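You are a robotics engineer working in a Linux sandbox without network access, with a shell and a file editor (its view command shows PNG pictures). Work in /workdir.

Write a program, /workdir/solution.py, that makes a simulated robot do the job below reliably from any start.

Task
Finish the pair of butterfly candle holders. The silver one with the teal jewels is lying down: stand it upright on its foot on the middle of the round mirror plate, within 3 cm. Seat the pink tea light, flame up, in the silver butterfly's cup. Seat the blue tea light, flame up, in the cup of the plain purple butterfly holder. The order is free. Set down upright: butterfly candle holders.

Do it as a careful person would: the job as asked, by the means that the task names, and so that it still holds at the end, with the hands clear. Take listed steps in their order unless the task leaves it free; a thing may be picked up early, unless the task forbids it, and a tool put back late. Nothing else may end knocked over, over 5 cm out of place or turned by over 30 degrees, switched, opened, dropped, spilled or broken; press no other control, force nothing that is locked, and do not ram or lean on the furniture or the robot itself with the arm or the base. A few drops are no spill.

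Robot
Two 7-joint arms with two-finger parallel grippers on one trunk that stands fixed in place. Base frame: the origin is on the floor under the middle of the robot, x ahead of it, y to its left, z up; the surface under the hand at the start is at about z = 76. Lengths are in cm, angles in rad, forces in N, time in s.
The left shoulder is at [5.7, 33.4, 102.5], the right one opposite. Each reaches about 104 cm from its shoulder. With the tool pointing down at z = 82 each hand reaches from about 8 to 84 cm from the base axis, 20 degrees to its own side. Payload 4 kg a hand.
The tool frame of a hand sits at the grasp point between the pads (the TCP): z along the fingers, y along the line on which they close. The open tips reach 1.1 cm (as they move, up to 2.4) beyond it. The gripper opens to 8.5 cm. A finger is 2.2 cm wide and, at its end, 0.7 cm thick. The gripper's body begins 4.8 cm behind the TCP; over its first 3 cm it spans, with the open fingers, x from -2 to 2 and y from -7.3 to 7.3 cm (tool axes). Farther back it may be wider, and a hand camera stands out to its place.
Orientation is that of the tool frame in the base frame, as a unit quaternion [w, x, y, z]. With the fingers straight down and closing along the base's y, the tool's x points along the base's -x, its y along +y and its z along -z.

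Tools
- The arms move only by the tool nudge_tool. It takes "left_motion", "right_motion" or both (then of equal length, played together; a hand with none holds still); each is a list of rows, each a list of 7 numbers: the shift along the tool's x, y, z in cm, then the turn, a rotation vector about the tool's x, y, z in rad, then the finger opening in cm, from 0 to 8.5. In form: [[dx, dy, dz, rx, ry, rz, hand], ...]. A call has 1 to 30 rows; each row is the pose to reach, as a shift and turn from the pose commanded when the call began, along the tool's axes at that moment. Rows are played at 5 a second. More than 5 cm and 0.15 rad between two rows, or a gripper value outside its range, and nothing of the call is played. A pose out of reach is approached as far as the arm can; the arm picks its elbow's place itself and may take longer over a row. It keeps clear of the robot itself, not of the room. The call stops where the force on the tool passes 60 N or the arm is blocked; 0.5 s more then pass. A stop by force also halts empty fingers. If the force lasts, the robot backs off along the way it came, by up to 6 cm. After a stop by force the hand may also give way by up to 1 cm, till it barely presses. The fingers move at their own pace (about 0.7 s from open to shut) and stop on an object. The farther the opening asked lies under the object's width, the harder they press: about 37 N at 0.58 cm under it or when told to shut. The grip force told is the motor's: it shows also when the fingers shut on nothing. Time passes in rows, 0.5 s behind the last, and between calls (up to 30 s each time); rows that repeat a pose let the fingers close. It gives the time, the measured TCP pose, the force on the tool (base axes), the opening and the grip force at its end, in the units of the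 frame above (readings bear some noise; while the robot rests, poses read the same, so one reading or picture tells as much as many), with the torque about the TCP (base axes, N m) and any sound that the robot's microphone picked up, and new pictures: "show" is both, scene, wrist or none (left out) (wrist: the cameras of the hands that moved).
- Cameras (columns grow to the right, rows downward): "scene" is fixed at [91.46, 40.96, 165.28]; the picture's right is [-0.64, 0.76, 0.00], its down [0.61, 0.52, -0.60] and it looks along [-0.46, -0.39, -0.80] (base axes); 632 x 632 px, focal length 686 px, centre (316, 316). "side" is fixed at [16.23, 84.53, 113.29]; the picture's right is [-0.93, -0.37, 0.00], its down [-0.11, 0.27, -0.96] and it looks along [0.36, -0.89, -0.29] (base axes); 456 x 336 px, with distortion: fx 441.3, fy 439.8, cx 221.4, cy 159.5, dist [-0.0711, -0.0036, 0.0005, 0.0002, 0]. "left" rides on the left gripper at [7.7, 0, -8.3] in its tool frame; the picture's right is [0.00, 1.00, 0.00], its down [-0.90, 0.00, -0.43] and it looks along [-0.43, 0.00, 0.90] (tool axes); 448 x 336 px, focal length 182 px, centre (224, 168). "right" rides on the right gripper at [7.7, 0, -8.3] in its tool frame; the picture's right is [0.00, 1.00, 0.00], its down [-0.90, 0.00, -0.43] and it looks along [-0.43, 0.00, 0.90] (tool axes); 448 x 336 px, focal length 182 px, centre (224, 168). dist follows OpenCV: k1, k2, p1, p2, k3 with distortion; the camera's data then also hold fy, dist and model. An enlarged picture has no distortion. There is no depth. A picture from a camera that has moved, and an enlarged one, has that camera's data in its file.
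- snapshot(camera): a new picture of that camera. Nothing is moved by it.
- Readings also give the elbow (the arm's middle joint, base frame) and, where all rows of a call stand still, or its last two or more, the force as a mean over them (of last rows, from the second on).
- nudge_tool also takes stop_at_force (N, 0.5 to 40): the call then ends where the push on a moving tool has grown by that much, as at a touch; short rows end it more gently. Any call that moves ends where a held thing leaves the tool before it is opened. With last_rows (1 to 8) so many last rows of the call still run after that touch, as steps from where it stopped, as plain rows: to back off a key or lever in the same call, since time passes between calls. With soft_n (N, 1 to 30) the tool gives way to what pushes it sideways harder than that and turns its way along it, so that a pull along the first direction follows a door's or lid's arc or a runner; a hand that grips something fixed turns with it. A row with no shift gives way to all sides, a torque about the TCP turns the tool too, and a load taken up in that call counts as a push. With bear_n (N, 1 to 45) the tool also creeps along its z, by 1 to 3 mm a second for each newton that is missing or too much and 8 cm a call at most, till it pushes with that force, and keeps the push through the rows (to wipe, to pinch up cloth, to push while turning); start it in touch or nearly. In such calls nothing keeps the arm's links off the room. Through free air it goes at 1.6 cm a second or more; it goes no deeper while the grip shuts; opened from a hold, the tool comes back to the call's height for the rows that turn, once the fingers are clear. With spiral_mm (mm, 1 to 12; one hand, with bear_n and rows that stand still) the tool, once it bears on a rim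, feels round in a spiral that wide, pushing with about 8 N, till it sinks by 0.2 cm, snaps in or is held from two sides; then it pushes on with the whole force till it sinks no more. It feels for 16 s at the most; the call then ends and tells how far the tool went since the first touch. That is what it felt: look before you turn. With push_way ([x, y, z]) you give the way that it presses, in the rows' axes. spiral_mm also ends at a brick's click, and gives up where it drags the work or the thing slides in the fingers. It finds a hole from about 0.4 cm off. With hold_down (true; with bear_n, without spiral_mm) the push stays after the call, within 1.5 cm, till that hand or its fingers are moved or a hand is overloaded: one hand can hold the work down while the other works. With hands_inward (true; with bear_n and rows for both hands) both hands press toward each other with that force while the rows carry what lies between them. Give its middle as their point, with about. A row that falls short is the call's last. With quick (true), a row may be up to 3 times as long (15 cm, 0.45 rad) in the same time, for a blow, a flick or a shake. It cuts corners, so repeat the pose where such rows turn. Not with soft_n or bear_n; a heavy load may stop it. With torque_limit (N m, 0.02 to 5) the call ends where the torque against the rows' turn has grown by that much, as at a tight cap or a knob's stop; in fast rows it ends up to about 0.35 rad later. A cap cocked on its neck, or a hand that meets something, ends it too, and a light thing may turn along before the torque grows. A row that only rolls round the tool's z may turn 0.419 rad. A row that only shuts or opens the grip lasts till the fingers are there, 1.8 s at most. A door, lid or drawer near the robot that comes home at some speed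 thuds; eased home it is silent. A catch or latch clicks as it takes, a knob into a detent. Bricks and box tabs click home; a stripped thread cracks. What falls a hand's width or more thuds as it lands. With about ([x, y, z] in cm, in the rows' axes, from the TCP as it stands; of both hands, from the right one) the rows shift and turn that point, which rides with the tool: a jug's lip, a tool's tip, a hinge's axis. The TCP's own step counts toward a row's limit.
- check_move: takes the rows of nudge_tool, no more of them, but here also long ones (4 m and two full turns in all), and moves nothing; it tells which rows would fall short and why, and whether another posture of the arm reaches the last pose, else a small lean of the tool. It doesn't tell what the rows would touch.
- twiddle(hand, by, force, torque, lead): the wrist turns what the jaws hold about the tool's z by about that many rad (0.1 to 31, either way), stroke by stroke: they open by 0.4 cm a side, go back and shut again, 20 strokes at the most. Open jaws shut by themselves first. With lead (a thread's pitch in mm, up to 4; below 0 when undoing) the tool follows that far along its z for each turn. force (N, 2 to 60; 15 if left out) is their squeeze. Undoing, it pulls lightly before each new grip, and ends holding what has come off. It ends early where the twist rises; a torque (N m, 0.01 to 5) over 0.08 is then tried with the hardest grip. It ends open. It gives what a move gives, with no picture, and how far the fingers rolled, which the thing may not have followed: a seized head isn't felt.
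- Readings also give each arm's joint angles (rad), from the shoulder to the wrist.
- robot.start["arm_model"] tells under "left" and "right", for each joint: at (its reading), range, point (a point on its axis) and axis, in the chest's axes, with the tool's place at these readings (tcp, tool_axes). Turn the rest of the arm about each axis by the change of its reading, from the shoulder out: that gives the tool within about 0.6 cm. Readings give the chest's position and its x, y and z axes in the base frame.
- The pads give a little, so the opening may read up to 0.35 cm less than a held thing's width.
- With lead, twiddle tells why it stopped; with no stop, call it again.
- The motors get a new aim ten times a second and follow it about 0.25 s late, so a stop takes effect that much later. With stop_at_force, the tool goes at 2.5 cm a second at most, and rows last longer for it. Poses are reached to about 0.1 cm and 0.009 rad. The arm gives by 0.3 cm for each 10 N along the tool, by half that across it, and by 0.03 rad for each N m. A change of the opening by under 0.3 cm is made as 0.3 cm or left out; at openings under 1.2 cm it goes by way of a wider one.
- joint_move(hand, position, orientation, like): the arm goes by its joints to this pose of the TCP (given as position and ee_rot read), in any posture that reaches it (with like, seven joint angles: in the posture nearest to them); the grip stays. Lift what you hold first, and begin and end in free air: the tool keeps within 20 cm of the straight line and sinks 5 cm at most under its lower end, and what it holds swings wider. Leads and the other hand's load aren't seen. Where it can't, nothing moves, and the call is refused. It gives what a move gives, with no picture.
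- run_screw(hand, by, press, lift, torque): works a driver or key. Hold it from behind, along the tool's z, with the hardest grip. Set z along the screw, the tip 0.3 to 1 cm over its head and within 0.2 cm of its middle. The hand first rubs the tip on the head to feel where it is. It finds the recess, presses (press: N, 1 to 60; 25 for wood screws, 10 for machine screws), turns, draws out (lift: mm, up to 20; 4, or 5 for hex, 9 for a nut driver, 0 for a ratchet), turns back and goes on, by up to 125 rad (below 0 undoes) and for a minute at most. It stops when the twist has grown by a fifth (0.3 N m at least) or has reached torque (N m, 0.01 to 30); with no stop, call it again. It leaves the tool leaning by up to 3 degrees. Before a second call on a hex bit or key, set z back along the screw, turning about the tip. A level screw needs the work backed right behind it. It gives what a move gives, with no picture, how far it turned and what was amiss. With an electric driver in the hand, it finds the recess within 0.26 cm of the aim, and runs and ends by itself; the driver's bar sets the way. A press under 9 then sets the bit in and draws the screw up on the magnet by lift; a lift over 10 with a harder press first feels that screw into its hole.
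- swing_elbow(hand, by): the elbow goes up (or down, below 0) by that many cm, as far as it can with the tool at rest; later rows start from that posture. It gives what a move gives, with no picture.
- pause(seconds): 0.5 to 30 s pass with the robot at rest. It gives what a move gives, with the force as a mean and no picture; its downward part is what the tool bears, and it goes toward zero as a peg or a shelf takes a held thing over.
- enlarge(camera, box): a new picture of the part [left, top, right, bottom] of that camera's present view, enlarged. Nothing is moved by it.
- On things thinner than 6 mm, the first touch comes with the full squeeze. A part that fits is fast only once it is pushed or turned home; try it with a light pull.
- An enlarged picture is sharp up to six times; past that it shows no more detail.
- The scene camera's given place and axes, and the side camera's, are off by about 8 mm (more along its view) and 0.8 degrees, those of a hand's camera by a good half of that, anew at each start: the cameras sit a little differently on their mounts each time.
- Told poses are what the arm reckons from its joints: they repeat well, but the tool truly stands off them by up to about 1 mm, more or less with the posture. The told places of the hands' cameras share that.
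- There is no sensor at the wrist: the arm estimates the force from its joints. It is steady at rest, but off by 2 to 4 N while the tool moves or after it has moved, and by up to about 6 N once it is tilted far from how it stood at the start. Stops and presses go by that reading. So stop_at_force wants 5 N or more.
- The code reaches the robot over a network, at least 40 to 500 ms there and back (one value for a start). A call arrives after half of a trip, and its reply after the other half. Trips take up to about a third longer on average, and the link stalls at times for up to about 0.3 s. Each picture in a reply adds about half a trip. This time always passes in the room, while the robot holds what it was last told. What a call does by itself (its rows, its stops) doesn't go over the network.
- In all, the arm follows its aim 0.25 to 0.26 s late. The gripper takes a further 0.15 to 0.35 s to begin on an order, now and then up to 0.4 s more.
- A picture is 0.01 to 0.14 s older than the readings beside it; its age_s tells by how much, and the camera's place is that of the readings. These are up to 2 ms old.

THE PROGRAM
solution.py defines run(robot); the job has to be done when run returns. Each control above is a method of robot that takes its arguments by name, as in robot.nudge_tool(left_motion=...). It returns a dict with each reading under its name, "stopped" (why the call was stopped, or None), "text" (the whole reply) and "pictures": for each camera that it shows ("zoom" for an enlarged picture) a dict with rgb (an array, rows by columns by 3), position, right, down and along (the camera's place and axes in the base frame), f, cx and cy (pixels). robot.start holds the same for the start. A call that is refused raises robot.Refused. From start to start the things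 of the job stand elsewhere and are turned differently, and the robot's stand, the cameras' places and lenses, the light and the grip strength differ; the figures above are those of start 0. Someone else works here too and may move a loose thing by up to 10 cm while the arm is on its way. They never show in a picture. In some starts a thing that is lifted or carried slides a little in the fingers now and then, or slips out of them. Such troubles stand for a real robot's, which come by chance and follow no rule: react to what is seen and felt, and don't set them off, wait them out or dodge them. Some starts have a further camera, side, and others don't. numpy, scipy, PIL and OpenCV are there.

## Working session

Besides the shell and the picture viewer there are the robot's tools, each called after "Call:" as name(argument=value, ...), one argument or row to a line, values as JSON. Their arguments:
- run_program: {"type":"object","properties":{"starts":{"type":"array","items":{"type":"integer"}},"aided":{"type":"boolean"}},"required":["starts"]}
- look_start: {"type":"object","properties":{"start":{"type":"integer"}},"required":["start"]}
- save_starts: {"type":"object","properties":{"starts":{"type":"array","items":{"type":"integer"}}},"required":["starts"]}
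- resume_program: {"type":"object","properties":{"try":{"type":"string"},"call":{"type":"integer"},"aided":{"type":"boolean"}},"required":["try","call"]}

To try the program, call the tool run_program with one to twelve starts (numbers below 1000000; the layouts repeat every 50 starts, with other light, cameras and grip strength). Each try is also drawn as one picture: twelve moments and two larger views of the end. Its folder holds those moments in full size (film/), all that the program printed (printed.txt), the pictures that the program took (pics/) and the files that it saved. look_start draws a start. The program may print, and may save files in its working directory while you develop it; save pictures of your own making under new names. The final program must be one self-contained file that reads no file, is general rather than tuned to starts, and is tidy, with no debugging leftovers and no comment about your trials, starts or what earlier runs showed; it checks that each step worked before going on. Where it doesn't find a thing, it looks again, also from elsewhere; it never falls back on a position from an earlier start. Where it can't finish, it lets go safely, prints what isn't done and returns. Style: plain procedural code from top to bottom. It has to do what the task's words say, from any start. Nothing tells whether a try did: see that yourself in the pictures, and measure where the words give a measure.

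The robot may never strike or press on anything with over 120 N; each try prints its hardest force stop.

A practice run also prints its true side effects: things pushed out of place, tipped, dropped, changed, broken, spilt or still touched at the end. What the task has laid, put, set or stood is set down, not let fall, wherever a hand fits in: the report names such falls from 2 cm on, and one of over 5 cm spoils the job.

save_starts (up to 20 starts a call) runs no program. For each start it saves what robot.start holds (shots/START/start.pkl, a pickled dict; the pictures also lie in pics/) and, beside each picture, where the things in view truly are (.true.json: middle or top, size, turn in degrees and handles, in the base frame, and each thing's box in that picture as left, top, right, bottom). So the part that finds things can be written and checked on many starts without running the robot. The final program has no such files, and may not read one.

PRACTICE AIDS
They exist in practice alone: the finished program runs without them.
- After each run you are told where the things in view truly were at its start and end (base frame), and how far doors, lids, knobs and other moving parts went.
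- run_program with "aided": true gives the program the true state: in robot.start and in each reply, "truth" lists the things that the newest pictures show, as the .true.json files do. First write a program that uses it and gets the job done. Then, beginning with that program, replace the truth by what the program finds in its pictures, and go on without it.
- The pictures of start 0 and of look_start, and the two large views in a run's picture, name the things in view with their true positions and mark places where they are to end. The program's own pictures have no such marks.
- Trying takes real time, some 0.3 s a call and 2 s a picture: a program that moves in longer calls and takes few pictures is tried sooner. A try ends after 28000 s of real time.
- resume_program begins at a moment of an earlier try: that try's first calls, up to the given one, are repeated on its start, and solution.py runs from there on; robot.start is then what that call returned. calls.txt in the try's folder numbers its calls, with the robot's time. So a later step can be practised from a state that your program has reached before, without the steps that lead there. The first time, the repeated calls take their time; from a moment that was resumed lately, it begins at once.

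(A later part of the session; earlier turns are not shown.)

```bash
cd /workdir/dev && ls && wc -l p*.py && cat p1_base.py p2_motion.py
```

```text
a.png
aid.py
b.png
build.sh
c1.py
e1.py
e10.py
e11.py
e2.py
e3.py
e4.py
e5.py
e6.py
e7.py
e8.py
e9.py
ed.py
exp.py
f1.py
f2.py
f3.pkl
f3.py
h1.py
harness.py
jew.pkl
k1.py
k2.py
k3.py
k4.py
kin.py
lg.py
lib.py
list.py
lv.sh
m1.py
m2.pkl
m2.py
m3.py
o1.txt
o2.txt
off.py
p1_base.py
p2_motion.py
p3_plan.py
p4_vision.py
p5_find.py
p6_task.py
pics.py
pr.py
safe_v1.py
sheet.py
show.py
t1.py
tile.py
v1.py
v2.py
v3.py
v4.py
v5.py
v6.py
v7.py
v8.py
v9.py
wing.pkl
x_cur.py
x_drop.py
x_miss.py
x_probe.py
  156 p1_base.py
  269 p2_motion.py
  275 p3_plan.py
  281 p4_vision.py
  179 p5_find.py
  327 p6_task.py
    6 pics.py
    6 pr.py
 1499 total
"""Stand the silver butterfly holder on the mirror plate and seat both tea lights.

Lengths are in cm and angles in rad.  A pose is a pair (position, rotation matrix).
A holder's frame has its origin under the middle of the foot, x along the wings,
y from the wings toward the cup and z up.
"""
from types import SimpleNamespace

import cv2
import numpy as np
from scipy import ndimage
from scipy.optimize import least_squares
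from scipy.spatial import cKDTree
from scipy.spatial.transform import Rotation

HANDS = ("left", "right")
HOLDERS, LIGHTS = ("purple", "silver"), ("blue", "pink")
PLACES = {"blue": "purple", "silver": "mirror", "pink": "silver"}  # where each thing belongs
LABELS = {"purple": "purple holder", "silver": "silver holder", "blue": "blue tea light", "pink": "pink tea light",
          "mirror": "mirror plate"}
UP = np.array([0.0, 0.0, 1.0])
TABLE_Z = 76.0
OPEN = 8.5

# Shapes of the things.
MIRROR_RADIUS, MIRROR_HEIGHT = 6.35, 0.3
LIGHT_RADIUS, LIGHT_HEIGHT, FLAME_HEIGHT = 1.885, 1.78, 3.72
HELD_RADIUS = {"blue": 1.87, "pink": 1.85}  # as a light shows between the fingers
FOOT_RADIUS = 4.23
CUP_Y, CUP_RADIUS, CUP_FLOOR, CUP_RIM = 0.8, 2.055, 0.35, 1.73
WING_HINGE_Y, WING_FOLD = -3.07, 0.412
WING_OUTLINE = np.array([
    (0, 0.4), (0, 5.8), (0.45, 5.4), (1, 6.3), (2, 7.5), (3, 8.55), (4, 9.45), (5, 10.05), (6, 10.45),
    (6.9, 10.68), (6.95, 10.5), (6.4, 9.8), (6.22, 9.1), (6.2, 8), (6.05, 7), (5.85, 6), (5.1, 4.85),
    (4.3, 4.4), (3.65, 4.05), (3.95, 3.5), (4.05, 2.7), (3.85, 1.95), (4.35, 1.7), (4.58, 1.15),
    (4.4, 0.6), (3.9, 0.25), (3.3, 0.4), (3, 0.85), (2.2, 0.45), (1.3, 0.35)])
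WING_JEWELS = np.array([
    (0.97, 6.06), (1.4, 6.53), (1.8, 7.01), (2.25, 7.5), (2.63, 7.97), (3.09, 8.44), (3.54, 8.87), (3.97, 9.25),
    (4.51, 9.6), (5.04, 9.83), (5.57, 10.09), (6.11, 10.29), (6.67, 10.5), (5.76, 8.82), (5.31, 8.47),
    (4.78, 8.16), (4.27, 7.87), (5.61, 6.81), (5.08, 6.6), (4.53, 6.36), (3.95, 6.24)])

S = SimpleNamespace()  # the robot, its newest readings and what has been found


class Setback(Exception):
    """A step did not work out; the caller looks again and retries."""


# ---------------------------------------------------------------- geometry

def unit(v):
    return v / np.linalg.norm(v, axis=-1, keepdims=True)


def turn(axis, angle):
    return Rotation.from_euler(axis, angle).as_matrix()


def rotvec(R):
    return Rotation.from_matrix(R).as_rotvec()


def rotmat(w):
    return Rotation.from_rotvec(w).as_matrix()


def compose(a, b):
    return a[0] + a[1] @ b[0], a[1] @ b[1]


def invert(a):
    return -a[1].T @ a[0], a[1].T


def apply(pose, points):
    return np.asarray(points, float) @ pose[1].T + pose[0]


def shifted(pose, shift):
    return pose[0] + shift, pose[1]


def backed(pose, distance):
    """The tool pose drawn back along the fingers."""
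    return pose[0] - distance * pose[1][:, 2], pose[1]


def tool_rotation(heading, lean):
    """Fingers down, their tips swung by `lean` toward `heading`, the camera's side."""
    return turn("z", heading) @ turn("y", -lean) @ np.diag([1.0, -1.0, -1.0])


def between(a, b, count):
    """`count` evenly spaced poses after a, the last one being b."""
    share = np.arange(1, count + 1)[:, None] / count
    return list(zip(a[0] + share * (b[0] - a[0]), a[1] @ rotmat(share * rotvec(a[1].T @ b[1]))))


def steps_along(start, waypoints, step, swing):
    poses = []
    for goal in waypoints:
        count = max(np.linalg.norm(goal[0] - start[0]) / step, np.linalg.norm(rotvec(start[1].T @ goal[1])) / swing, 1)
        poses += between(start, goal, int(np.ceil(count)))
        start = goal
    return poses


def circle(radius, centre=(0, 0, 0), count=48, start=0.0, end=2 * np.pi):
    angle = start + (end - start) * (np.arange(count) + 0.5) / count
    return np.column_stack([radius * np.cos(angle), radius * np.sin(angle), 0 * angle]) + centre


def on_wing(flat, side, behind=0.0):
    """Points (out from the body, up) of a wing, in the holder's frame."""
    out, up = np.asarray(flat, float).T
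    c, s = np.cos(WING_FOLD), np.sin(WING_FOLD)
    return np.column_stack([side * (out * c + behind * s), WING_HINGE_Y + out * s - behind * c, up])


def wing_cloud():
    """Points that cover a holder's wings and feelers."""
    grid = np.mgrid[0:7:0.8, 0.5:11:0.8].reshape(2, -1).T
    outline = WING_OUTLINE.astype(np.float32)
    flat = np.vstack([WING_OUTLINE, [p for p in grid if cv2.pointPolygonTest(outline, tuple(p), False) > 0]])
    feelers = [(side * x, -3.1, z) for side in (1, -1) for x, z in ((0.2, 7), (0.5, 8.5), (1.4, 9.6), (2.2, 8.9))]
    return np.vstack([on_wing(flat, 1), on_wing(flat, -1), feelers])


WING_CLOUD = wing_cloud()
HOLDER_CLOUD = np.vstack([WING_CLOUD, circle(FOOT_RADIUS, count=28), circle(CUP_RADIUS, (0, CUP_Y, CUP_RIM), 14)])
LIGHT_CLOUD = np.vstack([circle(LIGHT_RADIUS, count=12), circle(LIGHT_RADIUS, (0, 0, LIGHT_HEIGHT), 12),
                         [(0, 0, FLAME_HEIGHT)]])

JEWELS = np.vstack([on_wing(WING_JEWELS, 1, 0.08), on_wing(WING_JEWELS, -1, 0.08),
                    [(0, -3.26, 0.7 + 0.559 * i) for i in range(10)]])


def cloud_of(name):
    return HOLDER_CLOUD if name in HOLDERS else LIGHT_CLOUD if name in LIGHTS else circle(MIRROR_RADIUS, count=16)


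def middle_of(name, pose):
    return apply(pose, (0, -1.3, 4.8) if name in HOLDERS else (0, 0, 1.2) if name in LIGHTS else (0, 0, 0))


def heading_of(v):
    return np.arctan2(v[1], v[0])


def tilt_of(pose):
    return np.arccos(np.clip(pose[1][2, 2], -1, 1))


def cup_of(holder):
    """The middle of the floor of the cup of a holder at this pose."""
    return apply(holder, (0, CUP_Y, CUP_FLOOR))

# ---------------------------------------------------------------- kinematics and clearance

# Balls (x, y, z, radius) that cover the hand, in the tool frame; the fingers are added by opening.
HAND_BALLS = np.array(
    [(0, 0, z, 4.3) for z in (-26, -21, -16.5, -12.5)]
    + [(8.2, 0, -9.6, 2.0), (5, 0, -11.3, 1.2), (-4.3, 0, -9.8, 2.3)]
    + [(x, side * y, z, r) for side in (1, -1) for x, y, z, r in
       ((5.5, 2.5, -15.5, 2.8), (0, 1.8, -7, 2.5), (0, 5.6, -7.3, 1.8))])
# Boxes (low corner, high corner) of the trunk: its beam, its pole and the two arm mounts.
TRUNK_BOXES = np.array([[(-7, -48, 60), (17, 48, 74)], [(-10, -4, 74), (-1, 4, 200)],
                        [(1, 28, 74), (11, 38, 107)], [(1, -38, 74), (11, -28, 107)]], float)
# Boxes to keep out of, from the table's near right corner: the glue gun, its stick, the lamp, the trays,
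# the sponge, the stamp with its pad, the bowl and the jars along the back.
TABLE_BOXES = np.array([[(30, 43.1, 0), (37, 48.1, 13)], [(37, 43.8, 0), (46, 50.3, 13)],
                        [(26.5, 43.8, 10.5), (31, 46.3, 12)], [(33.5, 29.8, 38.5), (90, 48.8, 43)],
                        [(25, 8, 0), (50, 36, 2.5)], [(26, 143, 0), (38, 160, 4)], [(38, 126, 0), (52, 160, 9)],
                        [(45, 111, 0), (52, 123, 10)], [(52, 0, 0), (90, 160, 16)]], float)


def forward(hand, q):
    """TCP, tool rotation, joint places and joint axes for an array of postures."""
    model = S.robot.start["arm_model"][hand]
    chest = np.array(S.robot.start["chest position"])
    R, t = np.tile(np.eye(3), (len(q), 1, 1)), np.zeros((len(q), 3))
    places, axes = [], []
    for i in range(7):
        axis, point = unit(np.array(model["axis"][i])), chest + model["point"][i]
        places.append(R @ point + t)
        axes.append(R @ axis)
        K, angle = np.cross(np.eye(3), axis), (q[:, i] - model["at"][i])[:, None, None]
        R = R @ (np.eye(3) + np.sin(angle) * K + (1 - np.cos(angle)) * (K @ K))
        t = places[-1] - R @ point
    return R @ (chest + model["tcp"]) + t, R @ np.transpose(model["tool_axes"]), np.stack(places, 1), np.stack(axes, 1)


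def joint_range(hand):
    return np.transpose(S.robot.start["arm_model"][hand]["range"])


def step_toward(hand, q, p, R, damping):
    """One least-motion step of the postures q toward the poses (p, R), and how far off they were."""
    tcp, tool, places, axes = forward(hand, q)
    error = np.hstack([(p - tcp) / 50, rotvec(R @ tool.transpose(0, 2, 1))])
    J = np.concatenate([np.cross(axes, tcp[:, None] - places) / 50, axes], 2)
    move = (J @ np.linalg.solve(J.transpose(0, 2, 1) @ J + damping * np.eye(6), error[..., None]))[..., 0]
    move /= np.maximum(1, np.abs(move).max(1, keepdims=True) / 0.6)
    return np.clip(q + move, *joint_range(hand)), np.linalg.norm(error, axis=1)


def finger_balls(gap):
    half = gap / 2
    return np.array([(0, side * y, z, r) for side in (1, -1) for y, z, r in
                     ((0.3 * gap + 3.9, -4, 1.7), (half + 1, -2, 1.5), (half + 0.5, 0.3, 1.1))])


def arm_balls(hand, q, gap, load=None):
    """Centres and radii of balls that cover the arm, the hand and the points `load` in the tool frame."""
    tcp, tool, places, _ = forward(hand, q)
    upper = places[:, 1, None] + np.linspace(0.4, 1, 5)[:, None] * (places[:, 3, None] - places[:, 1, None])
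    fore = places[:, 3, None] + np.linspace(0.2, 1, 5)[:, None] * (places[:, 5, None] - places[:, 3, None])
    local = np.vstack([HAND_BALLS, finger_balls(gap)])
    if load is not None:
        local = np.vstack([local, np.column_stack([load, np.full(len(load), 0.2)])])
    centres = np.concatenate([upper, fore, tcp[:, None] + local[:, :3] @ tool.transpose(0, 2, 1)], 1)
    return centres, np.r_[[5.5] * 4, 6.5, [5.2] * 5, local[:, 3]]


def box_distance(points, box):
    outside = np.maximum(box[0] - points, points - box[1])
    return np.linalg.norm(np.maximum(outside, 0), axis=-1) + np.minimum(outside.max(-1), 0)


def thing_points(ignore):
    """Points on the loose things but those named; of a holder named as (name, "cup") the wings still count."""
    clouds = [apply(pose, WING_CLOUD if (name, "cup") in ignore else cloud_of(name))
              for name, pose in S.things.items() if name not in ("mirror", *ignore)]
    return np.vstack(clouds + [np.zeros((1, 3))])


def comfort(hand, q, gap, ignore=(), load=None):
    """For each posture: 1 where it is well clear of everything and of the joints' ends, below 0 where it collides."""
    centres, radii = arm_balls(hand, q, gap, load)
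    other = HANDS[hand == "left"]
    other_centres, other_radii = arm_balls(other, S.planned.get(other, joints(other))[None], OPEN)
    bulk = 10 + len(HAND_BALLS)
    room = np.where(centres[:, :bulk, 0] > S.corner[0] - 8, centres[:, :bulk, 2] - TABLE_Z - radii[:bulk], 9)
    gaps = [room[:, :10] / 6, room[:, 10:] / 2, (centres[:, bulk:, 2] - TABLE_Z) / 0.2 + 1]
    gaps += [(box_distance(centres, S.corner + box) - radii) / 2.5 for box in TABLE_BOXES]
    gaps += [(box_distance(centres[:, 4:], box) - radii[4:]) / 5 for box in TRUNK_BOXES]
    gaps.append((cKDTree(thing_points(ignore)).query(centres, distance_upper_bound=14)[0] - radii)
                / np.where(np.arange(len(radii)) < 10, 5, 2.5))
    gaps.append((cKDTree(other_centres[0]).query(centres)[0] - other_radii.max() - radii) / 6)
    own = np.linalg.norm(centres[:, :4, None] - centres[:, None, 10:bulk], axis=-1).min(1)
    gaps.append((own - 5.5 - radii[10:bulk]) / 4)
    low, high = joint_range(hand)
    gaps.append(np.minimum(q - low, high - q) / 0.25)
    return np.minimum(np.hstack(gaps).min(1), 1)


def postures_for(hand, pose, count=60):
    """Distinct postures that reach the pose."""
    q = np.random.default_rng(0).uniform(*joint_range(hand), (count, 7)) * (0.5, 0.5, 0.7, 1, 0.7, 1, 1)
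    q[:, 1] = np.abs(q[:, 1])
    q[0] = joints(hand)
    for damping in [0.02] * 14 + [1e-4] * 8:
        q, error = step_toward(hand, q, *pose, damping)
    q = q[error < 0.005]
    return q[np.unique(np.round(q / 0.35), axis=0, return_index=True)[1]]


def follow(hand, q, poses):
    """The postures that the arm passes from each q along the poses, and whether it keeps up with ease."""
    path, ease = [], np.ones(len(q))
    for pose in poses:
        last = q
        for _ in range(3):
            q, error = step_toward(hand, q, *pose, 1e-4)
        ease = np.minimum(ease, np.minimum(2.5 - np.abs(q - last).max(1) / 0.25, 2 - error / 0.01))
        path.append(q)
        if ease.max() < 0:
            break
    return np.stack(path, 1), np.maximum(ease, -1)


def rate(hand, q, start, legs):
    """Worst comfort from each posture q at `start` along legs of (waypoints, opening, ignore, load); end postures."""
    score = np.ones(len(q))
    for waypoints, gap, ignore, load in legs:
        if not (score > 0).any():
            break
        path, ease = follow(hand, q, [start] + steps_along(start, waypoints, 3.0, 0.15))
        score = np.minimum(score, ease)
        alive = score > 0
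        if alive.any():
            clear = comfort(hand, path[alive].reshape(-1, 7), gap, ignore, load)
            score[alive] = np.minimum(score[alive], clear.reshape(alive.sum(), -1).min(1))
        q, start = path[:, -1], waypoints[-1]
    return score, q


def best_posture(hand, start, legs):
    """The posture at `start` from which the legs are best driven; None if there is none."""
    q = postures_for(hand, start)
    score = rate(hand, q, start, legs)[0]
    if score.max(initial=-9) < 0.1:
        return None
    return q[np.argmax(np.minimum(score, 0.6) - 0.05 * np.linalg.norm(q - joints(hand), axis=1))]


# ---------------------------------------------------------------- motion

def joints(hand):
    return np.array(S.reading[hand + "_joint angles"], float)


def tool_pose(hand, reading=None):
    reading = reading or S.reading
    w, x, y, z = reading[hand + "_ee_rot"]
    return np.array(reading[hand + "_position"], float), Rotation.from_quat([x, y, z, w]).as_matrix()


def note_reading(hand, reading, aim):
    """Keep the readings and the pose that the hand was last told; return why it stopped, if it did."""
    S.reading = reading
    actual = tool_pose(hand)
    reached = np.linalg.norm(actual[0] - aim[0]) < 0.4 and np.linalg.norm(rotvec(actual[1].T @ aim[1])) < 0.03
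    S.aim[hand] = aim if reached and not reading["stopped"] else actual
    return reading["stopped"]


def move(hand, waypoints, gap=None, step=3.0, swing=0.1, **options):
    """Drive the tool along straight lines through the waypoints; return why it stopped, if it did."""
    if gap is not None:
        S.gap[hand] = gap
    poses = steps_along(S.aim[hand], waypoints, step, swing)
    for first in range(0, len(poses), 30):
        chunk, back = poses[first:first + 30], invert(S.aim[hand])
        local = [compose(back, pose) for pose in chunk]
        rows = [np.r_[p, rotvec(R), S.gap[hand]].tolist() for p, R in local]
        try:
            stopped = note_reading(hand, S.robot.nudge_tool(**{hand + "_motion": rows}, **options), chunk[-1])
        except S.robot.Refused as refusal:
            return str(refusal)
        if stopped:
            return stopped
        if np.linalg.norm(S.aim[hand][0] - chunk[-1][0]) > 1.5:
            return "out of reach"
    return None


def glide(hand, waypoints, **options):
    """A move that has to get through."""
    stopped = move(hand, waypoints, **options)
    if stopped:
        raise Setback(f"the {hand} arm stopped: {stopped}")


def set_fingers(hand, gap):
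    """Open or shut the fingers where the tool stands; return their opening."""
    move(hand, [S.aim[hand]] * 3, gap)
    return S.reading[hand + "_finger_gap"]


def joint_route(hand, goal, ignore=(), load=None):
    """Postures on a clear way from the present one to the goal, by one or two stops; None if none is found."""
    start, share = joints(hand), np.linspace(0, 1, 13)[1:, None]

    def legs(a, b):
        """The postures between pairs of ends, each leg's least comfort, and its liking."""
        a, b = np.broadcast_arrays(a, b)
        ways = a[:, None] + share * (b - a)[:, None]
        clear = comfort(hand, ways.reshape(-1, 7), S.gap[hand], ignore, load).reshape(len(ways), -1)
        tcp = forward(hand, ways.reshape(-1, 7))[0].reshape(len(ways), -1, 3)
        length = np.linalg.norm(np.diff(tcp, axis=1), axis=2).sum(1)
        return ways, clear.min(1), -0.5 * (1 - clear.mean(1)) - 0.002 * length - 0.05 * np.linalg.norm(b - a, axis=1)

    needed = min(0.25, comfort(hand, np.array([start, goal]), S.gap[hand], ignore, load).min() - 0.05)
    spread = S.rng.normal(size=(200, 7)) * S.rng.uniform(0.05, 0.7, (200, 1))
    stops = start + S.rng.uniform(0, 1, (200, 1)) * (goal - start) + spread
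    low, high = joint_range(hand)
    stops = np.vstack([(start + goal) / 2, np.clip(stops, low + (0.3, 0.3, 0.3, 0.7, 0.3, 0.3, 0.3), high - 0.3)])
    (out, out_clear, out_liking), (home, home_clear, home_liking) = legs(start, stops), legs(stops, goal)
    clear = np.minimum(out_clear, home_clear)
    best = np.argmax(clear + out_liking + home_liking - 9 * (clear < needed))
    if clear[best] >= needed:
        return np.vstack([start, out[best], home[best]])
    first, last = (np.argsort(-np.minimum(c, needed) - 0.01 * S.rng.random(len(c)))[:20] for c in (out_clear, home_clear))
    first, last = np.repeat(first, 20), np.tile(last, 20)
    middle, clear, liking = legs(stops[first], stops[last])
    clear = np.minimum(clear, np.minimum(out_clear[first], home_clear[last]))
    best = np.argmax(clear + liking + out_liking[first] + home_liking[last] - 9 * (clear < needed))
    return np.vstack([start, out[first[best]], middle[best], home[last[best]]]) if clear[best] >= needed else None


def drive(hand, route, pose):
    """Take the arm through the postures of the route, the last of which has the tool at `pose`; False if it declines."""
    tcp, tool, _, _ = forward(hand, route)
    at = 0
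    while at < len(route) - 1:
        to = at + 1
        while to < len(route) - 1:
            line = np.linspace(route[at], route[to + 1], to + 2 - at)
            chord = np.linspace(tcp[at], tcp[to + 1], to + 2 - at)
            if (np.abs(line - route[at:to + 2]).max() > 0.05 or np.abs(route[to + 1] - route[at]).max() > 2.0
                    or np.linalg.norm(chord - tcp[at:to + 2], axis=1).max() > 4.0):
                break
            to += 1
        aim = pose if to == len(route) - 1 else (tcp[to], tool[to])
        x, y, z, w = Rotation.from_matrix(aim[1]).as_quat().tolist()
        try:
            reading = S.robot.joint_move(hand=hand, position=aim[0].tolist(), orientation=[w, x, y, z],
                                         like=route[to].tolist())
        except S.robot.Refused:
            return False
        if note_reading(hand, reading, aim):
            raise Setback(f"the {hand} arm stopped: {reading['stopped']}")
        at = to
    return True


def travel(hand, goal, pose, ignore=(), load=None):
    """Take the arm by its joints to the posture `goal`, which has the tool at `pose`; whether a way was found."""
    for _ in range(4):
        route = joint_route(hand, goal, ignore, load)
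        if route is None or drive(hand, route, pose):
            return route is not None
    return False
```

```bash
cd /workdir/dev && cat p6_task.py
```

```text
# ---------------------------------------------------------------- the steps

# Places (x, y to the hand's own side, z, turn of the camera toward that side, lean) from which the hands look round.
LOOKOUTS = ((52, 27, 122, 0.0, -0.1), (48, 17, 112, 0.5, 0.0), (56, 40, 110, -0.7, 0.1), (52, 26, 108, -0.2, 0.1))
PARKING = (30, 58, 108, -0.8, 0.0)
# Where to try a light over its cup, one after the other, in cm along the tool's x and y.
RIM_SEARCH = ((0, 0), (-0.12, 0), (0.12, 0), (0, 0.14), (0, -0.14), (-0.25, 0), (0.25, 0),
              (-0.16, 0.18), (-0.16, -0.18), (0.16, 0.18), (0.16, -0.18))


def station(hand, place):
    """The tool's pose at a lookout or at the parking place, and the postures for it, the best first."""
    x, y, z, spin, lean = place
    side = 1 if hand == "left" else -1
    pose = np.array([x, side * y, z], float), tool_rotation(np.pi + side * spin, lean)
    q = postures_for(hand, pose, 100)
    return pose, q[np.argsort(0.15 * np.linalg.norm(q - joints(hand), axis=1) - comfort(hand, q, OPEN))]


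def go_to(hand, place):
    """Take the empty hand to a lookout or to its parking place; it rises first if it finds no way."""
    for _ in range(3):
        pose, postures = station(hand, place)
        if np.linalg.norm(pose[0] - S.aim[hand][0]) < 1:
            return
        if any(travel(hand, q, pose) for q in postures[:3]):
            return
        glide(hand, [shifted(S.aim[hand], 7 * UP)], stop_at_force=15)
    raise Setback(f"the {hand} arm finds no clear way")


def prepare(robot):
    S.robot, S.reading, S.rng = robot, robot.start, np.random.default_rng(0)
    S.things, S.cameras, S.planned, S.held, S.setbacks = {}, {}, {}, None, 0
    S.doubted, S.seen_seated, S.lookouts, S.failures = set(), set(), list(LOOKOUTS), dict.fromkeys(PLACES, 0)
    S.corner, S.table_found = np.array([38.0, -80.0, TABLE_Z]), False
    S.gap = {hand: OPEN for hand in HANDS}
    S.aim = {hand: tool_pose(hand) for hand in HANDS}
    S.parked = {hand: station(hand, PARKING)[1][0] for hand in HANDS}
    for hand in HANDS:
        calibrate(hand, robot.start)


def survey():
    """Find all five things, from further lookouts while one is not plainly seen; forget those that are seen nowhere."""
    wanted = dict.fromkeys(["mirror", *HOLDERS, *LIGHTS], 0.0)
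    in_cups = [light for light in LIGHTS if light not in undone()]
    for lookout in S.lookouts:
        for hand in sorted(HANDS, key=lambda hand: S.aim[hand][0][2]):
            go_to(hand, lookout)
        S.reading = S.robot.pause(seconds=0.5)
        views = [snapshot(hand) for hand in HANDS]
        S.table_found = S.table_found or find_table(views[1])
        for name in list(wanted):
            pose, share = find(name, views)
            if share > max(SURE, wanted[name]):
                S.things[name], wanted[name] = pose, share
            hidden = name in in_cups and PLACES[name] not in wanted and seated(name, PLACES[name])
            if share > PLAIN or hidden:
                del wanted[name]
        if S.table_found and not wanted:
            break
    for name, share in wanted.items():
        if share == 0 and not (name in in_cups and wanted.get(PLACES[name])):
            S.things.pop(name, None)
    S.doubted = set()
    S.seen_seated = {light for light in S.seen_seated if seated(light, PLACES[light])}


def steady_view(hand, place, radius):
    """A close look once the arm has come to rest; later moves start from where the tool then truly stands."""
    S.reading = S.robot.pause(seconds=0.5)
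    view = close_up(hand, place, radius)
    S.aim[hand] = view.tool
    return view


def confirm(view, name, reach):
    """Correct the pose of a thing that should lie within `reach` of where it was last seen."""
    pose, share = track(view, name, reach)
    if share < SURE:
        S.doubted.add(name)
        raise Setback(f"the {LABELS[name]} is not where it was")
    S.things[name] = pose
    if name in LIGHTS and seated(name, PLACES[name]):
        S.seen_seated.add(name)


def gripping(hand):
    return S.reading[hand + "_finger_gap"] > 1.0 and S.reading[hand + "_grip_force"] > 4


def check_hold(job):
    if not gripping(job.hand) or abs(S.reading[job.hand + "_finger_gap"] - job.width) > (0.9 if job.name in HOLDERS else 0.4):
        raise Setback(f"the {LABELS[job.name]} is not held right")


def measure_hold(job, view):
    """See how the thing lies between the fingers now."""
    check_hold(job)
    pose, axes = compose(view.tool, job.held), view.tool[1]
    shape, scale = shape_of(job.name), pixels_per_cm(view, view.tool[0])
    shifts = shifts_within(1.2, 0.08)[:, [0, 2, 1]] @ axes.T
    skews, give = (np.arange(-3, 4) * 0.07, 0.04) if job.name in HOLDERS else ([0], 0.02)
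    freedom = freedom_of([0.2, 0.05, 0.2], [give, 0.06, give], axes)
    turned = [twisted(pose, np.r_[0, 0, 0, pitch * axes[:, 1] + skew * pose[1][:, 2]], view.tool[0])
              for pitch in np.arange(-5, 6) * 0.08 for skew in skews]
    fits = [fit(view, job.name, shape, rough, freedom, 0.25 * scale, view.tool[0])
            for rough in [pose] + likely_poses(view, job.name, shape, turned, shifts, 1 + 0.05 * scale, 3)]
    pose, share = max(fits, key=lambda found: found[1])
    if share > SURE:
        job.held = compose(invert(view.tool), pose)
    S.things[job.name] = compose(view.tool, job.held)


def pick_up(job):
    """Close in on the thing in stages, looking again at each, then grip it and lift it a little."""
    hand, name = job.hand, job.name
    set_fingers(hand, job.opening)
    if not travel(hand, job.posture, approach(job, 1)):
        raise Setback(f"the {hand} arm finds no clear way")
    planned, under = grip_frame(name), cup_under(name)
    for share, onward in ((1, 0.45), (0.45, 0), (0, 0)):
        view = steady_view(hand, middle_of(name, S.things[name]), 7.5 if name in HOLDERS else 5.0 if under else 3.5)
        if under:
            confirm(view, under, 1.0)
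        confirm(view, name, 1.5)
        if np.linalg.norm(rotvec(planned[1].T @ grip_frame(name)[1])) > 0.3 or cup_under(name) != under or seated(name, under):
            raise Setback(f"the {LABELS[name]} lies otherwise than it seemed")
        if share == 0 and np.linalg.norm(approach(job, 0)[0] - S.aim[hand][0]) > 0.6:
            raise Setback(f"the {LABELS[name]} has shifted")
        glide(hand, [approach(job, share), approach(job, onward)], step=0.6, stop_at_force=8)
    set_fingers(hand, job.shut)
    check_hold(job)
    S.held = name
    glide(hand, [shifted(S.aim[hand], (3 if name in HOLDERS else 2) * UP)], step=1.0)
    check_hold(job)


def carry(job):
    """Take the held thing to the hover over its goal: low along straight lines, or else by the joints."""
    hand = job.hand
    score, _, legs = best_route(job, joints(hand)[None], S.aim[hand], 36, min(EASY, job.score - 0.1))
    if score < TIGHT / 2:
        glide(hand, [shifted(S.aim[hand], 5 * UP)])
        above = shifted(put_hover(job), 6 * UP)
        q = best_posture(hand, above, put_legs(job))
        if q is None or not travel(hand, q, above, job.carried, load_of(job)):
            raise Setback(f"no clear way to carry the {LABELS[job.name]}")
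        legs = [([put_hover(job)],)]
    for leg in legs:
        check_hold(job)
        glide(hand, leg[0])
    check_hold(job)


def let_go(job):
    """Open the fingers, draw the hand clear and see how the thing has come to rest."""
    S.things[job.name] = compose(tool_pose(job.hand), job.held)
    set_fingers(job.hand, job.release)
    S.held = None
    S.things[job.name] = nearest_rest(job.name, S.things[job.name])
    glide(job.hand, way_out(job, S.aim[job.hand]), step=1.5)
    view = steady_view(job.hand, middle_of(job.name, S.things[job.name]), 8.0 if job.name in HOLDERS else 4.6)
    if job.into:
        confirm(view, job.into, 0.6)
    confirm(view, job.name, 1.5)


def set_down(job):
    """Lower the held thing till it touches, and let go."""
    hand = job.hand
    measure_hold(job, steady_view(hand, middle_of(job.name, compose(S.aim[hand], job.held)), 9.0 if job.name in HOLDERS else 3.2))
    glide(hand, [put_hover(job), shifted(put_pose(job), 1.0 * UP)], step=0.6, stop_at_force=8)
    move(hand, [shifted(put_pose(job), -1.0 * UP)], step=0.2, stop_at_force=5)
    check_hold(job)
    let_go(job)


def aim_at_cup(job, view, reach):
    """Fit the cup and the held light in one picture; the goal puts the light's bottom in the cup as the hand holds it.

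    Over that goal, the light is past the rim below `inside_height`, and the fingers meet the rim at `release_height`.
    """
    confirm(view, job.into, reach)
    measure_hold(job, view)
    job.goal = cup_of(S.things[job.into]), job.attitude @ job.held[1]
    tips = apply(put_pose(job), [(1.1, 0, 2.2), (-1.1, 0, 2.2)])[:, 2].min() - job.goal[0][2]
    job.release_height = max(CUP_RIM - CUP_FLOOR - tips, 0.4)
    job.inside_height = CUP_RIM - CUP_FLOOR - 0.2 - LIGHT_RADIUS * tilt_of(job.goal)
    if job.release_height > job.inside_height - 0.05 or tilt_of(job.goal) > 0.16:
        raise Setback(f"the {LABELS[job.name]} has slid in the fingers")


def ease_off_rim(job):
    """A light whose edge has met the rim tips in the fingers; move it toward its low side to bring that edge inside."""
    measure_hold(job, steady_view(job.hand, cup_of(S.things[job.into]) + 1.8 * UP, 4.4))
    bottom, R = S.things[job.name]
    slope, off = R[:, 2] * (1, 1, 0), (cup_of(S.things[job.into]) - bottom) * (1, 1, 0)
    if np.linalg.norm(slope) > 0.06 and np.linalg.norm(off) < 1:
        move(job.hand, [shifted(S.aim[job.hand], off + 0.15 * unit(slope))], step=0.15, stop_at_force=8)


def seat(job):
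    """Lower the held light into the cup, feeling for the rim, and let go once it is inside."""
    hand = job.hand
    job.attitude = put_pose(job)[1]
    aim_at_cup(job, steady_view(hand, cup_of(S.things[job.into]) + 3.2 * UP, 6.0), 1.5)
    glide(hand, [put_hover(job)])
    for miss in RIM_SEARCH:
        glide(hand, [shifted(put_pose(job), 2.2 * UP)], step=0.6)
        aim_at_cup(job, steady_view(hand, cup_of(S.things[job.into]) + 1.8 * UP, 4.4), 0.4)
        put = shifted(put_pose(job), job.attitude[:, :2] @ miss * (1, 1, 0))
        glide(hand, [shifted(put, 2.2 * UP), shifted(put, 1.8 * UP)], step=0.2)
        for _ in range(2):
            stopped = move(hand, [shifted(put, job.release_height * UP)], step=0.15, stop_at_force=5)
            height = tool_pose(hand)[0][2] - put[0][2]
            if not stopped or not job.release_height + 0.1 < height < 1.25:
                break
        check_hold(job)
        if height < min(job.inside_height, 1.1):
            ease_off_rim(job)
            return let_go(job)
    raise Setback(f"the {LABELS[job.name]} does not go into the cup")


def set_aside(job):
    """Stand the held thing on a free part of the table, so that the step can be begun afresh."""
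    hand = job.hand
    glide(hand, [shifted(S.aim[hand], 4 * UP)], stop_at_force=15)
    pose, job.into, job.score = compose(S.aim[hand], job.held), None, 0.5
    upright = rotmat(np.cross(pose[1][:, 2], UP) / np.sinc(tilt_of(pose) / np.pi)) @ pose[1]
    choices = []
    for spot in free_spots(job.name, 5):
        for spin in (0, 0.8, -0.8):
            job.goal = spot, turn("z", spin) @ upright
            choices.append((min(best_route(job, joints(hand)[None], S.aim[hand], 8, 0.4)[0], 0.4) - 0.01 * len(choices), job.goal))
    if not choices:
        raise Setback("there is no free place on the table")
    job.goal = max(choices, key=lambda choice: choice[0])[1]
    carry(job)
    set_down(job)


def recover(job):
    """After a setback: put down what is still held, and take the open hand clear."""
    hand = job.hand
    S.reading = S.robot.pause(seconds=1.0)
    if S.held and gripping(hand):
        try:
            return set_aside(job)
        except Setback as setback:
            print("Could not set it aside:", setback)
    if S.held:
        S.things[job.name] = nearest_rest(job.name, compose(tool_pose(hand), job.held))
        if gripping(hand):
            drop = compose(S.aim[hand], job.held)[0][2] - S.things[job.name][0][2]
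            move(hand, [shifted(S.aim[hand], -(drop + 1) * UP)], step=0.5, stop_at_force=6)
        S.held = None
    set_fingers(hand, max(job.release, S.gap[hand]))
    if S.aim[hand][0][2] < TABLE_Z + 18:
        move(hand, way_out(job, S.aim[hand]), step=1.5, stop_at_force=15)


def standing_on_mirror():
    return ("silver" in S.things and "mirror" in S.things and tilt_of(S.things["silver"]) < 0.1
            and np.linalg.norm((S.things["silver"][0] - S.things["mirror"][0])[:2]) < 1.6)


def undone():
    """The things that are not yet where they belong."""
    return [name for name, place in PLACES.items()
            if not (name in S.seen_seated and seated(name, place) if name in LIGHTS else standing_on_mirror())]


def next_job():
    for name in sorted(undone(), key=lambda name: S.failures[name] // 4):
        target = PLACES[name]
        if name not in S.things or target not in S.things or tilt_of(S.things[target]) > 0.1:
            continue
        if name == "silver":
            job = plan_standing()
        else:
            job = plan_seating(name, target) or plan_moving(name)
        if job:
            return job
    return None


def transfer(job):
    go_to(HANDS[job.hand == "left"], PARKING)
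    try:
        pick_up(job)
        carry(job)
        if job.into:
            seat(job)
        else:
            set_down(job)
    except Setback:
        S.failures[job.name] += 1
        recover(job)
        raise


def run(robot):
    prepare(robot)
    for rounds_left in range(26, -1, -1):
        try:
            survey()
            if not undone() or rounds_left == 0:
                break
            job = next_job() if S.table_found else None
            if job is None:
                S.doubted, S.lookouts = {*undone(), *map(PLACES.get, undone())}, S.lookouts[1:] + S.lookouts[:1]
                raise Setback("nothing can be done with what is in view")
            transfer(job)
        except Setback as setback:
            print("Setback:", setback)
            S.setbacks += 1
            if S.setbacks > 15:
                break
    for name in undone():
        print(f"Not done: the {LABELS[name]} is not in its place.")
    if not undone():
        print("Done: the silver holder stands on the mirror and both tea lights are seated.")
```

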